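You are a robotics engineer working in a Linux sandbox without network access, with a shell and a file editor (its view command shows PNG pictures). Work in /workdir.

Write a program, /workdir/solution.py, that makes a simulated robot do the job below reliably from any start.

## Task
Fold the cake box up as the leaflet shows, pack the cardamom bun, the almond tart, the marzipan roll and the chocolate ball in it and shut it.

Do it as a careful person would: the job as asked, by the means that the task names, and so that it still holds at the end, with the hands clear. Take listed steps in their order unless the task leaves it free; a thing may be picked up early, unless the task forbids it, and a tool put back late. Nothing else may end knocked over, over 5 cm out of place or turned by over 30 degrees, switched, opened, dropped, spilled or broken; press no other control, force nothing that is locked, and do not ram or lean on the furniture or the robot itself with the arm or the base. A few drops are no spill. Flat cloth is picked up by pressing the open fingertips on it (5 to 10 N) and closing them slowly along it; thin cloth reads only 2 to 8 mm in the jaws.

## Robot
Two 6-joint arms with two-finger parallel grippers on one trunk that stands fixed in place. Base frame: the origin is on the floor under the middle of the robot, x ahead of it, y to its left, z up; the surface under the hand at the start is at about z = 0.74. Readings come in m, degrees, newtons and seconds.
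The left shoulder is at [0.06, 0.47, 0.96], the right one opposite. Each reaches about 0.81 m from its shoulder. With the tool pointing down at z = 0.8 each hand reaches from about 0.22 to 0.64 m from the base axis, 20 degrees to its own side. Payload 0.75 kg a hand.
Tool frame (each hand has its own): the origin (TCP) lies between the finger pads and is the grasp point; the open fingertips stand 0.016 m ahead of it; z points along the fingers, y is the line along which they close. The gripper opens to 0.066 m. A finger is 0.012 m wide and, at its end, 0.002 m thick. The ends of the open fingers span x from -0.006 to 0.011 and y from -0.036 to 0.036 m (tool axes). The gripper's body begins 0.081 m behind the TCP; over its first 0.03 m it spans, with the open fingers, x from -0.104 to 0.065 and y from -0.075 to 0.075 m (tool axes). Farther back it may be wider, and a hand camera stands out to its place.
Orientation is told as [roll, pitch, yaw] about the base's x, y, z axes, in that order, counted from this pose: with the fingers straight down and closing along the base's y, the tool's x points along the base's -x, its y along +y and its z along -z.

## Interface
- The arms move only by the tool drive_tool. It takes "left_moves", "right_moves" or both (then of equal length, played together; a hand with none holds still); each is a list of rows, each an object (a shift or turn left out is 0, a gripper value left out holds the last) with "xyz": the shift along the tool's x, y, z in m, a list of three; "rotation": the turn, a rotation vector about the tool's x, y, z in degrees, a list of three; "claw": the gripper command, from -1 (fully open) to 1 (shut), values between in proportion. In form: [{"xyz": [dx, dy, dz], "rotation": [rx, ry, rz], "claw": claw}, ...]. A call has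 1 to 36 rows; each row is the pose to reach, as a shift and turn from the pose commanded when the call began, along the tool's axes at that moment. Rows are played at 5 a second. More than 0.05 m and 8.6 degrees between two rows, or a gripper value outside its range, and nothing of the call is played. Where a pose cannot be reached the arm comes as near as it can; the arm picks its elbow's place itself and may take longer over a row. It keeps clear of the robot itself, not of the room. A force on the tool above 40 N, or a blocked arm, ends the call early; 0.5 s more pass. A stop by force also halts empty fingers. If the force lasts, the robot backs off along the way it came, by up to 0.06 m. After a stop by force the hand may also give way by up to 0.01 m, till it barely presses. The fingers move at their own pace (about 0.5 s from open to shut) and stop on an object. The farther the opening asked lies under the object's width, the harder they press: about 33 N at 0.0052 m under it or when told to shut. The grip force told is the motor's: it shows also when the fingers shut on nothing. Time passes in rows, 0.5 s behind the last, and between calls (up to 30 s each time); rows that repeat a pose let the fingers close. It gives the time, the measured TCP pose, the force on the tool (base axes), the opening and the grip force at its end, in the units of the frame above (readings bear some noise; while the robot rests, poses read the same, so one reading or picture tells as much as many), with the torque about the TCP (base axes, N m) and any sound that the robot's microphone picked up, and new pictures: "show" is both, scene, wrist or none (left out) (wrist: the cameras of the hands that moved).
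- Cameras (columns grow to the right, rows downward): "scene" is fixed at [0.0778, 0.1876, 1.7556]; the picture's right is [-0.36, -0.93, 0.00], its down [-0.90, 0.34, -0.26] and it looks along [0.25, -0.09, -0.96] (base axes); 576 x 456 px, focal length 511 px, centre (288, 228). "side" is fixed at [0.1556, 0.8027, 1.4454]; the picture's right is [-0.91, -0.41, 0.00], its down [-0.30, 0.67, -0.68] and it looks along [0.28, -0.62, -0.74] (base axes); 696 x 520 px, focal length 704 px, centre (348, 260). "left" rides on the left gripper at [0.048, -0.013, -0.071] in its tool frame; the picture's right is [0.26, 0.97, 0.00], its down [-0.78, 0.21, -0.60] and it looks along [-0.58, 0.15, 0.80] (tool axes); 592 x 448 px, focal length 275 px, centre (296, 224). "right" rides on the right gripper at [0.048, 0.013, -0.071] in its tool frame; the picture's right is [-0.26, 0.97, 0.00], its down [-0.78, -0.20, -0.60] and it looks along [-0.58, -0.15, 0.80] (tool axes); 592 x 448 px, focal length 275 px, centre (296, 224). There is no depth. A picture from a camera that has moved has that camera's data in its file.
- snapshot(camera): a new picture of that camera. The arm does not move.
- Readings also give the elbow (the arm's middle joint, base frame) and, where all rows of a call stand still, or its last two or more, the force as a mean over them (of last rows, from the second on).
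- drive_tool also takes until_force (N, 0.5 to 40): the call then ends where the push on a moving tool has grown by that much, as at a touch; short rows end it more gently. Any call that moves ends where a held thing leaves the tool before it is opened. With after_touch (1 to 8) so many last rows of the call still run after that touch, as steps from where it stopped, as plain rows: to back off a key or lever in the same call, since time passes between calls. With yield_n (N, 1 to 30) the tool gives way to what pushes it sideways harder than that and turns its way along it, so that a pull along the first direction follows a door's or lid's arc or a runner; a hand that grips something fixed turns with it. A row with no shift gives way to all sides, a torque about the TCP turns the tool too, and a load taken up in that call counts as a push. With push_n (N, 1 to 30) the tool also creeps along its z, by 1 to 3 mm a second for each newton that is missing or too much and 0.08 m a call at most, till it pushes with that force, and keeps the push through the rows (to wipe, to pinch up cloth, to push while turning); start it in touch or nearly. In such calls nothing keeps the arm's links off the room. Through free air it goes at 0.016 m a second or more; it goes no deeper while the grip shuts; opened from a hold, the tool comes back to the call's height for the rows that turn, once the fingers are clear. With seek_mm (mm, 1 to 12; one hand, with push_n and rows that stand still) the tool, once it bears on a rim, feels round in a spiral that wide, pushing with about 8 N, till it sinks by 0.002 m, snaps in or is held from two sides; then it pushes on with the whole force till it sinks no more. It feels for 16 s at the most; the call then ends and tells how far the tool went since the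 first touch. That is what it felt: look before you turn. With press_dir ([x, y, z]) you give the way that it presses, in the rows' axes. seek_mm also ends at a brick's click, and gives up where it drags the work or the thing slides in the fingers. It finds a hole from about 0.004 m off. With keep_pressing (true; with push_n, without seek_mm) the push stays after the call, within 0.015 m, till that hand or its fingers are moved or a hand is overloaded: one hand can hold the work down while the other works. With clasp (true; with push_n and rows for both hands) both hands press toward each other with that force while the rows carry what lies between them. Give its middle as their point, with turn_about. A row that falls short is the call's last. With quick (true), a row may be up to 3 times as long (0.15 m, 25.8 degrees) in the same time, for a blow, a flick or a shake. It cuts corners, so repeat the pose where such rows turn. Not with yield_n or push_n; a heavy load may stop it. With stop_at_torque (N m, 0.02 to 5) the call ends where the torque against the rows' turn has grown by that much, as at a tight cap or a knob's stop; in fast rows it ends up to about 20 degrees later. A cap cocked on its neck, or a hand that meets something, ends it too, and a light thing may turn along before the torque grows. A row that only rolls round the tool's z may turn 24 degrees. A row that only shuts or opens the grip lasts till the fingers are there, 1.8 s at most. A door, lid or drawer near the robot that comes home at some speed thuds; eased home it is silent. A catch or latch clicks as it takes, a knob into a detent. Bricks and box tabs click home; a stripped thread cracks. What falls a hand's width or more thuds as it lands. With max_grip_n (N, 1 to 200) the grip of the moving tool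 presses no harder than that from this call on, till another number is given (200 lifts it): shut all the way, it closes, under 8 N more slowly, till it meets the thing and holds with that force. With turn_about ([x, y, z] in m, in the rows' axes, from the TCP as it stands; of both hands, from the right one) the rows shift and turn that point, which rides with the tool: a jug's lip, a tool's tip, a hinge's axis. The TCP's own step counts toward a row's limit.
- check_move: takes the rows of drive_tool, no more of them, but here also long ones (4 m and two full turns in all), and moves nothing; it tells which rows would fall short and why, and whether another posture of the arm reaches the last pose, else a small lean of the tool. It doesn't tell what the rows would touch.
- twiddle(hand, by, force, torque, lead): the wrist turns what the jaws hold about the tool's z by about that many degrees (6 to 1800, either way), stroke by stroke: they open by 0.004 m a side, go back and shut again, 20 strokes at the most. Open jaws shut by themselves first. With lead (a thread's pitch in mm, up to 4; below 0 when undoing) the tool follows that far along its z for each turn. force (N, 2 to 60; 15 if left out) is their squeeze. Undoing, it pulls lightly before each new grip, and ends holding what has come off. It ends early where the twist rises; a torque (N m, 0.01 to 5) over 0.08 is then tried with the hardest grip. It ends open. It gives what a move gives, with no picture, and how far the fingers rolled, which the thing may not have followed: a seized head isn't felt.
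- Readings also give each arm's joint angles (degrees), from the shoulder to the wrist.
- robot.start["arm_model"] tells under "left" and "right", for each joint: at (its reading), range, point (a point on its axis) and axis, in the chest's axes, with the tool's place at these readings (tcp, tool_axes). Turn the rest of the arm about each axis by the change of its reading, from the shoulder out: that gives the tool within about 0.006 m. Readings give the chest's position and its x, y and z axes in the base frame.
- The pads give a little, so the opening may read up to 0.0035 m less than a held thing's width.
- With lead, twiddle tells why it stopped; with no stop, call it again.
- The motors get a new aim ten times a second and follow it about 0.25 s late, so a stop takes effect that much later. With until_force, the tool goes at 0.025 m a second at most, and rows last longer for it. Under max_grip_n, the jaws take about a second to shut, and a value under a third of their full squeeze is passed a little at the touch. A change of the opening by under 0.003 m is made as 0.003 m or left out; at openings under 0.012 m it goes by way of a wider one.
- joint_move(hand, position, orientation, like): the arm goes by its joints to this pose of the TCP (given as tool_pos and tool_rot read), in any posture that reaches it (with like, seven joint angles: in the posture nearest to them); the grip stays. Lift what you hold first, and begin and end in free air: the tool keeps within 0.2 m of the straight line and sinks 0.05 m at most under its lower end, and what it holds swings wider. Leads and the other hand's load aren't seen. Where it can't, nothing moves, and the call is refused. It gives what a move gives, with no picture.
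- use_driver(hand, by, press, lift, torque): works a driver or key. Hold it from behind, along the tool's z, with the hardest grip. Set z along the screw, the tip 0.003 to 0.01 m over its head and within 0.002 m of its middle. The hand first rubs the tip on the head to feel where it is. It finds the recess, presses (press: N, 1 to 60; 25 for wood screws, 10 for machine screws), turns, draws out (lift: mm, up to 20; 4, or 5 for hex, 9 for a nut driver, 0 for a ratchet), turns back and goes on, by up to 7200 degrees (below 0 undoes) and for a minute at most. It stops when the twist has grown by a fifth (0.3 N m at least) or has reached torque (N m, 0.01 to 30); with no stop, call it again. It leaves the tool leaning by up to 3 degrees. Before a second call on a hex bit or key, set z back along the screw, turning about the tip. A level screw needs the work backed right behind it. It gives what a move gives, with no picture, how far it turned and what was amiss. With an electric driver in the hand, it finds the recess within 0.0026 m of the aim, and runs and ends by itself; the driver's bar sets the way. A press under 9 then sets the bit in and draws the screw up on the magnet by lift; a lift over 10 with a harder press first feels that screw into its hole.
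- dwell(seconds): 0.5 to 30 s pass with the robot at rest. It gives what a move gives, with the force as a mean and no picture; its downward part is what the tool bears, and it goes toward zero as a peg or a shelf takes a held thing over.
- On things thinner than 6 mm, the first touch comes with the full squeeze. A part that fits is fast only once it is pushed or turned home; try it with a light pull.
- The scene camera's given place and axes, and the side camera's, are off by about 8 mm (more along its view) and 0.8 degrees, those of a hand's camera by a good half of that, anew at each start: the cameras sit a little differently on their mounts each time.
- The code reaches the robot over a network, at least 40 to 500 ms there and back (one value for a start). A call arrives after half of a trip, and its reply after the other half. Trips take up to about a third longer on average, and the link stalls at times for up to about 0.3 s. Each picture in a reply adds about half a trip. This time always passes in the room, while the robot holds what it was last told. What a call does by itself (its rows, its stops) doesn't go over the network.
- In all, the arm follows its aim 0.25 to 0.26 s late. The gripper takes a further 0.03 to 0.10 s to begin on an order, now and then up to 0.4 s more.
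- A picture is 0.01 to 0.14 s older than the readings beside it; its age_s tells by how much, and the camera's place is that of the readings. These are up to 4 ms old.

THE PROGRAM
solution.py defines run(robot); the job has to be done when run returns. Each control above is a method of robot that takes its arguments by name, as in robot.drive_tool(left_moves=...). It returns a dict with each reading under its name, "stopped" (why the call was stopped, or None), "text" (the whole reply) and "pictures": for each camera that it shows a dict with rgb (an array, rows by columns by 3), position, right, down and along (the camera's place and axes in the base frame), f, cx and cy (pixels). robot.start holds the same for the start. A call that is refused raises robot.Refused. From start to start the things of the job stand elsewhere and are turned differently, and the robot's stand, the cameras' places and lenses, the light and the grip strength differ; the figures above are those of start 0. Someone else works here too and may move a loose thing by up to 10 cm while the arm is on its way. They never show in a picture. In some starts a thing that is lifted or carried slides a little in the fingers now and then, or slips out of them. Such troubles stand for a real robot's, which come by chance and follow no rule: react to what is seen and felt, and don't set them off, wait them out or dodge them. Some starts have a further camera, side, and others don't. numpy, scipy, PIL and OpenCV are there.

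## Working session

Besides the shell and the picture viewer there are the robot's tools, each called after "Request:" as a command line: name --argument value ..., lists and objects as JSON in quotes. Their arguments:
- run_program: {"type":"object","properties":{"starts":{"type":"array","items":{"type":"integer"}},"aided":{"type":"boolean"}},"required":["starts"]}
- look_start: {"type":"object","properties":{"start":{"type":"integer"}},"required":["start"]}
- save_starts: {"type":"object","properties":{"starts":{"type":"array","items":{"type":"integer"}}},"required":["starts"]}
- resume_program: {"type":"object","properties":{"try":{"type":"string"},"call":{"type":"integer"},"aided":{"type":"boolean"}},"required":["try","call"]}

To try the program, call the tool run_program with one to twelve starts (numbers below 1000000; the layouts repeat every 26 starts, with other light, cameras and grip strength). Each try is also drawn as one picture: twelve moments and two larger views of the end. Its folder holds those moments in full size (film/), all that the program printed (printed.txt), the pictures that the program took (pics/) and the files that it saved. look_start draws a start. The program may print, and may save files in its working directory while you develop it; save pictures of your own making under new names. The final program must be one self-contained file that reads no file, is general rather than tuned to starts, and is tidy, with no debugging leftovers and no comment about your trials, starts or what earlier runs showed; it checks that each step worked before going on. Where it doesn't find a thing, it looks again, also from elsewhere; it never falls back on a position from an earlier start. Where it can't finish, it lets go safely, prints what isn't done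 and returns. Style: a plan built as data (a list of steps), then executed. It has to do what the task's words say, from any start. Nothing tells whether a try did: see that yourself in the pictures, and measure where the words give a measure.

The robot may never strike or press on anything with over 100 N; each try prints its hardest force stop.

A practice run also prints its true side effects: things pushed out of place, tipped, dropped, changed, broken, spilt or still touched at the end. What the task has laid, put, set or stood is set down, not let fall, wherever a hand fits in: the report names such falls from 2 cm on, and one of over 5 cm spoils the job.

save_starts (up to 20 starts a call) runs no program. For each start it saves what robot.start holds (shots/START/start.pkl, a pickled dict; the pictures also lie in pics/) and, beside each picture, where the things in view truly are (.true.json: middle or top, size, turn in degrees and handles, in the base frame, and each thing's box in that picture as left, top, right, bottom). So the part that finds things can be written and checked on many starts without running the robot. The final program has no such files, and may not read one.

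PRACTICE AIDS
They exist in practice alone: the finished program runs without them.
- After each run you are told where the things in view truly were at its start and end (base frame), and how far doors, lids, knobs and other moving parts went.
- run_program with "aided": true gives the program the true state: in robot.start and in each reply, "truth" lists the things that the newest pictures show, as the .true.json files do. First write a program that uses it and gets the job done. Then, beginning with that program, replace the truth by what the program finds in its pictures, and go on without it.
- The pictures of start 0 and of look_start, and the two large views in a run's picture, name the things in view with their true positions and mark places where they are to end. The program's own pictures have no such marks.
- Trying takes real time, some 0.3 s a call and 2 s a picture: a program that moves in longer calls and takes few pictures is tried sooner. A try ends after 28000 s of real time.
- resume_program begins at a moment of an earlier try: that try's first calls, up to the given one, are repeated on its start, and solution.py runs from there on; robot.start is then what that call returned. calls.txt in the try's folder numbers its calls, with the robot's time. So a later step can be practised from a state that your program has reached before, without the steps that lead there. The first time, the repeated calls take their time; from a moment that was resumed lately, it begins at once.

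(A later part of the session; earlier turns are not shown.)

```bash
cd /workdir; wc -l fin/*.py; cat mk3.sh; cat fin/hook.py
```

```text
   153 fin/a_geom.py
   372 fin/b_box.py
   225 fin/c_arm.py
   205 fin/d_find.py
   302 fin/e_job.py
   281 fin/f_fold.py
   404 fin/g_pack.py
   134 fin/hook.py
    10 fin/t_cakes0.py
    14 fin/t_cakes1.py
    14 fin/t_cakes2.py
    15 fin/t_cakes3.py
    16 fin/t_cal.py
    10 fin/t_col.py
    45 fin/t_data.py
    74 fin/t_dry.py
    11 fin/t_find.py
    22 fin/t_fit.py
    12 fin/t_lay.py
  2319 total
# ./mk3.sh            -> clean solution.py
# ./mk3.sh 'CODE'     -> with the dev hook; CODE sets RESUME, FIRST, LAST, ...
cd /workdir; cat fin/[a-g]_*.py > solution.py
if [ -n "$1" ]; then cat fin/hook.py >> solution.py; echo "$1" >> solution.py; fi
python3 -m py_compile solution.py


# ================================================================ dev hook (logging, checkpoints)
import pickle, sys, time, traceback, os
RESUME, FIRST, LAST, SETUP, UNTIL = None, None, 99, None, 1e9
LOG = open('log.txt', 'w')
np.set_printoptions(suppress=True, linewidth=250, precision=3)
def log(*a): print(*a, file=LOG, flush=True)
def r0(v): return ' '.join('%.0f' % x for x in np.ravel(v))
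def r1(v): return ' '.join('%.1f' % x for x in np.ravel(v))
def tname(n): return 'cake box ' + {'flap': 'lid flap', 'right wing': 'right lid wing', 'left wing': 'left lid wing'}.get(n, n)
def short(n): return ''.join(w[0] for w in n.split())
class Halt(BaseException): pass
class Proxy:
    def __init__(s, robot):
        s.r, s.n, s.start, s.truth, s.fresh, s.t, s.pose, s.step = robot, 0, robot.start, {}, {}, 0, None, 0
        s.note(robot.start)
    def note(s, r):
        s.t = r.get('time_s', s.t)
        if r.get('truth') and r.get('pictures'):
            s.fresh = {t['name']: t for t in r['truth']}; s.truth.update(s.fresh); s.frame()
    def __getattr__(s, name):
        f = getattr(s.r, name)
        def g(**k):
            r = f(**k); s.n += 1; s.note(r)
            if name == 'check_move' and 'short' in r['text']: log('SHORT', r['text'][:300].replace('\n', '|'))
            if name == 'drive_tool':
                extra = [l for l in r['text'].split('\n') if not l.startswith(('left', 'right', 'time_s', 'chest', 'stops so far', 'stopped in row')) or 'short' in l]
                if extra: log('TEXT', s.n, extra)
                if r['stopped']: log('STOP', s.n, r['stopped'][:70])
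            return r
        return g
    def ang(s, n): return s.truth.get('cake box ' + n, {'now': 0})['now']
    def frame(s):
        T = s.fresh; flat = lambda *ns: all(abs(s.ang(n)) < 2.5 for n in ns); A = []; P = []; D = []
        K = {'right side': (91.4, 0, -90), 'left side': (-91.4, 0, 90), 'front wall': (0, -76.5, 180), 'back wall': (0, 76.6, 0)}
        if flat('front wall'): K['wall top'] = (0, -129.7, 180)
        if flat('back wall'): K['lid'] = (0, 130, 0)
        if flat('back wall', 'lid'): K.update({'right lid wing': (86.3, 201.5, -90), 'left lid wing': (-86.3, 201.5, 90), 'lid flap': (0, 273, 0)})
        if 'cake box' in T: A.append(0); P.append(complex(*T['cake box']['centre'][:2])); D.append(np.exp(1j * np.radians(T['cake box']['yaw'])))
        for k, (x, y, a) in K.items():
            t = T.get('cake box ' + k)
            if t: A.append(complex(x, y) / 1000); P.append(complex(*t['pivot'][:2])); D.append(complex(*t['axis'][:2]) * np.exp(-1j * np.radians(a)))
        if A:
            A = np.array(A); P = np.array(P); r = ((P - P.mean()) * np.conj(A - A.mean())).sum() + np.mean(D) * .015; r /= abs(r); c = P.mean() - r * A.mean()
            s.pose = [1000 * c.real, 1000 * c.imag, np.degrees(np.angle(r))]
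    def state(s):
        return np.r_[s.pose, [sum(s.truth.get(tname(k), {'now': 0})['now'] for k in [n] + ['wall top'] * (n == 'inner wall')) for n in CREASES]]
P = None; JOB = None
def callers(n=3):
    f, out = sys._getframe(2), []
    while f and len(out) < n:
        if f.f_code.co_name not in ('move', 'g', 'go', '_move', 'wrapped', '_look', 'carry_out', '_carry_out', '<listcomp>'): out.append(f.f_code.co_name)
        f = f.f_back
    return '<'.join(out)
def report(job, tag):
    est = job.box; T = P.state() if P.pose is not None else est; d = est - T
    ang = ' '.join(f'{short(n)}{T[SLOT[n]]:.0f}' + (f'({d[SLOT[n]]:+.0f})' if abs(d[SLOT[n]]) > 2.5 else '') for n in CREASES if abs(T[SLOT[n]]) > 1.5 or abs(d[SLOT[n]]) > 2.5)
    tilt = P.truth.get('cake box', {}).get('tilt')
    log(tag, P.n, f't{P.t:.0f}', r0(T[:3]), 'd', r1(d[:3]), ang, f'TILT{tilt}' if tilt else '')
def save(job):
    arms = {h: dict(a.__dict__, drive=(tuple(a.drive.aim), *a.drive[1:])) for h, a in job.arms.items()}
    rest = {k: v for k, v in job.__dict__.items() if k not in ('rig', 'arms', 'room')}
    pickle.dump(dict(arms=arms, job=rest, room=None if job.room is None else np.int8(np.clip(job.room, -100, 100)), n=P.n, truth=P.truth, pose=P.pose, step=P.step,
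                     rig=dict(clicks=job.rig.clicks, scene_pose=job.rig.scene_pose, gains=job.rig.gains)), open(f'{P.n}.ck', 'wb'))
def load(job, f):
    d = pickle.load(open(f'/workdir/runs/{f}.ck', 'rb'))
    for h, v in d['arms'].items():
        job.arms[h].__dict__.update(v, drive=Drive(Aim(*v['drive'][0]), *v['drive'][1:]))
    job.__dict__.update(d['job']); job.rig.__dict__.update(d['rig']); job.room = None if d['room'] is None else np.float32(d['room'])
    P.n, P.truth, P.pose, P.step = d['n'], d['truth'], d['pose'], d['step']
_rigmove = Rig.move
def _move(self, ways, *a, **k):
    ok = _rigmove(self, ways, *a, **k)
    for h in ways:
        arm = self.arms[h]; p, R = arm.tips(); aim = arm.drive.aim; B = turn([0, 0, JOB.box[2]]); want = aim.place - aim.axes[:, 1] * aim.offset / 1000
        log(' ', P.n, callers(2), h[0], P.t, '[' + r1(JOB.local(arm.finger(np.sign(aim.offset)))) + '] e', r1(1000 * (p - want) @ B), '/', r1(turn_of(R @ aim.axes.T) @ B),
            'ff', r0(aim.force @ B), 'F', r0(arm.force @ B), 'b %.0f' % arm.borne(), 'w %.1f %.1f' % (arm.width, arm.squeeze))
    if any(n in callers(3) for n in PEEK):
        P.snapshot(camera='right'); P.snapshot(camera='scene'); log('  PEEK', *[f"{k}={P.ang(k)}" for k in PEEKAT], 'tilt', P.truth.get('cake box', {}).get('tilt'), r0(P.pose))
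    return ok
PEEK, PEEKAT = (), ('front wall', 'wall top', 'inner wall', 'back wall', 'lid', 'lid flap')
Rig.move = _move
_fit_box = fit_box
def fit_box(pictures, state, free=(), shift=10, spin=5):
    t = time.process_time(); f = _fit_box(pictures, state, free, shift, spin)
    log('  FIT', P.n, [p.camera[0] for p in pictures], shift, 'match %.2f' % f.match, r1(f.state[:3] - state[:3]), 'cpu %.1f' % (time.process_time() - t)); return f
_joblook, _glance, _find = Job.look, Job.glance, Job.find
def _look(self, *a, **k):
    _joblook(self, *a, **k); report(self, '--- ' + callers(2)); save(self)
    if P.t > UNTIL: raise Halt
Job.look = _look
def wrapped(self, hand): _glance(self, hand); report(self, 'GLANCE ' + hand[0])
Job.glance = wrapped
def wrapped(self): _find(self); report(self, '--- find')
Job.find = wrapped
_fit_arms = fit_arms
def fit_arms(*a):
    out = _fit_arms(*a); log('CAL count', out[2], 'of', len(a[0]), {h: r1(np.degrees(x[6:12])) for h, x in out[0].items()}); return out
_find_cake = find_cake
def find_cake(picture, cake, near, reach):
    s = _find_cake(picture, cake, near, reach); name = next(n for n, c in CAKES.items() if c is cake); t = P.truth.get(name)
    log('CAKE', P.n, name.split()[1], picture.camera, reach, 'match %.2f' % s.match, r0(1000 * s.place[:2]), s.yaw,
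        *(['err', r1(1000 * (s.place[:2] - t['centre'][:2])), t.get('yaw'), 'local', r0(JOB.local(np.array(t['centre']))), 'tilt', t.get('tilt')] if t else [])); return s
_init = Failed.__init__
def wrapped(self, *a):
    _init(self, *a); c = callers(5)
    if not any(x in c for x in ('reaches', 'wrist_turn')): log('--- FAILED', P.n, type(self).__name__, *a, c)
Failed.__init__ = wrapped
_carry = carry_out
def carry_out(job, step):
    P.step = PLAN.index(step); log('=== STEP', P.step, step.what, P.n, f't{P.t:.0f}')
    if P.step > LAST: raise Halt
    out = _carry(job, step); report(job, f'=== end {out}'); P.step += 1; save(job); return out
_run, _jobinit = run, Job.__init__
def wrapped(self, robot):
    global JOB
    _jobinit(self, robot) if not RESUME else _resume(self, robot); JOB = self
    if SETUP: SETUP(self)
def _resume(job, robot):
    robot.start = dict(robot.start, pictures={}); _jobinit(job, robot); load(job, RESUME)
Job.__init__ = wrapped
def run(robot):
    global P, PLAN, carry_out
    P = Proxy(robot); inner = carry_out
    if 'CONFIG' in globals(): globals().update(CONFIG(robot.start['time_s']))
    def carry_out(job, step):
        first = FIRST if FIRST is not None else START[0] if START else (START.append(P.step) or P.step)
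        return None if PLAN.index(step) < first else inner(job, step)
    START = []
    try: _run(P)
    except Halt: log('=== HALT', P.n, P.t)
    except Exception: log('=== CRASH', traceback.format_exc()); print(traceback.format_exc()[-600:])
19:50 mk3.sh 'CODE' appends fin/hook.py (RESUME='run/n', FIRST, LAST, SETUP(job), UNTIL); fin/t_dry.py = offline dry run. Start 104+k = layout k.
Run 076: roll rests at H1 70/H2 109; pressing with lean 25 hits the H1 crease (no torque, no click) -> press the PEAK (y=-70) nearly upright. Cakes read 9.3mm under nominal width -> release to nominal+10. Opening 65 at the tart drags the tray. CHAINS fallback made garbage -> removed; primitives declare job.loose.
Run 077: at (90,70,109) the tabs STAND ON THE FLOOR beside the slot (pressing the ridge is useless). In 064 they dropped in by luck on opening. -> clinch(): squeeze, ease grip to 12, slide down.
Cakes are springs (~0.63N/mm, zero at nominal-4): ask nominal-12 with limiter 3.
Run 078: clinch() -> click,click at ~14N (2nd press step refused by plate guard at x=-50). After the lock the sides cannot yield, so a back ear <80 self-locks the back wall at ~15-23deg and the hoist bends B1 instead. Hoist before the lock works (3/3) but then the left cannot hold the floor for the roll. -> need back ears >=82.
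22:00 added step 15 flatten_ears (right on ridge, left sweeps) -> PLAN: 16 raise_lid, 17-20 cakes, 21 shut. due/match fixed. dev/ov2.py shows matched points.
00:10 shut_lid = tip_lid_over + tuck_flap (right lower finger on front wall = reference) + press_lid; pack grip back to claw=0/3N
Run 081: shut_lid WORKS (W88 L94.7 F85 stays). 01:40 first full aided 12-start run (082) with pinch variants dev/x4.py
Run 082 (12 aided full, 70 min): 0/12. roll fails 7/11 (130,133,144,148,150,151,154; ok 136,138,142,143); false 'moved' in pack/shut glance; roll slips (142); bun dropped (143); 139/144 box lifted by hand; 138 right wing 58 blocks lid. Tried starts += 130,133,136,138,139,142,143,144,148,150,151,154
```

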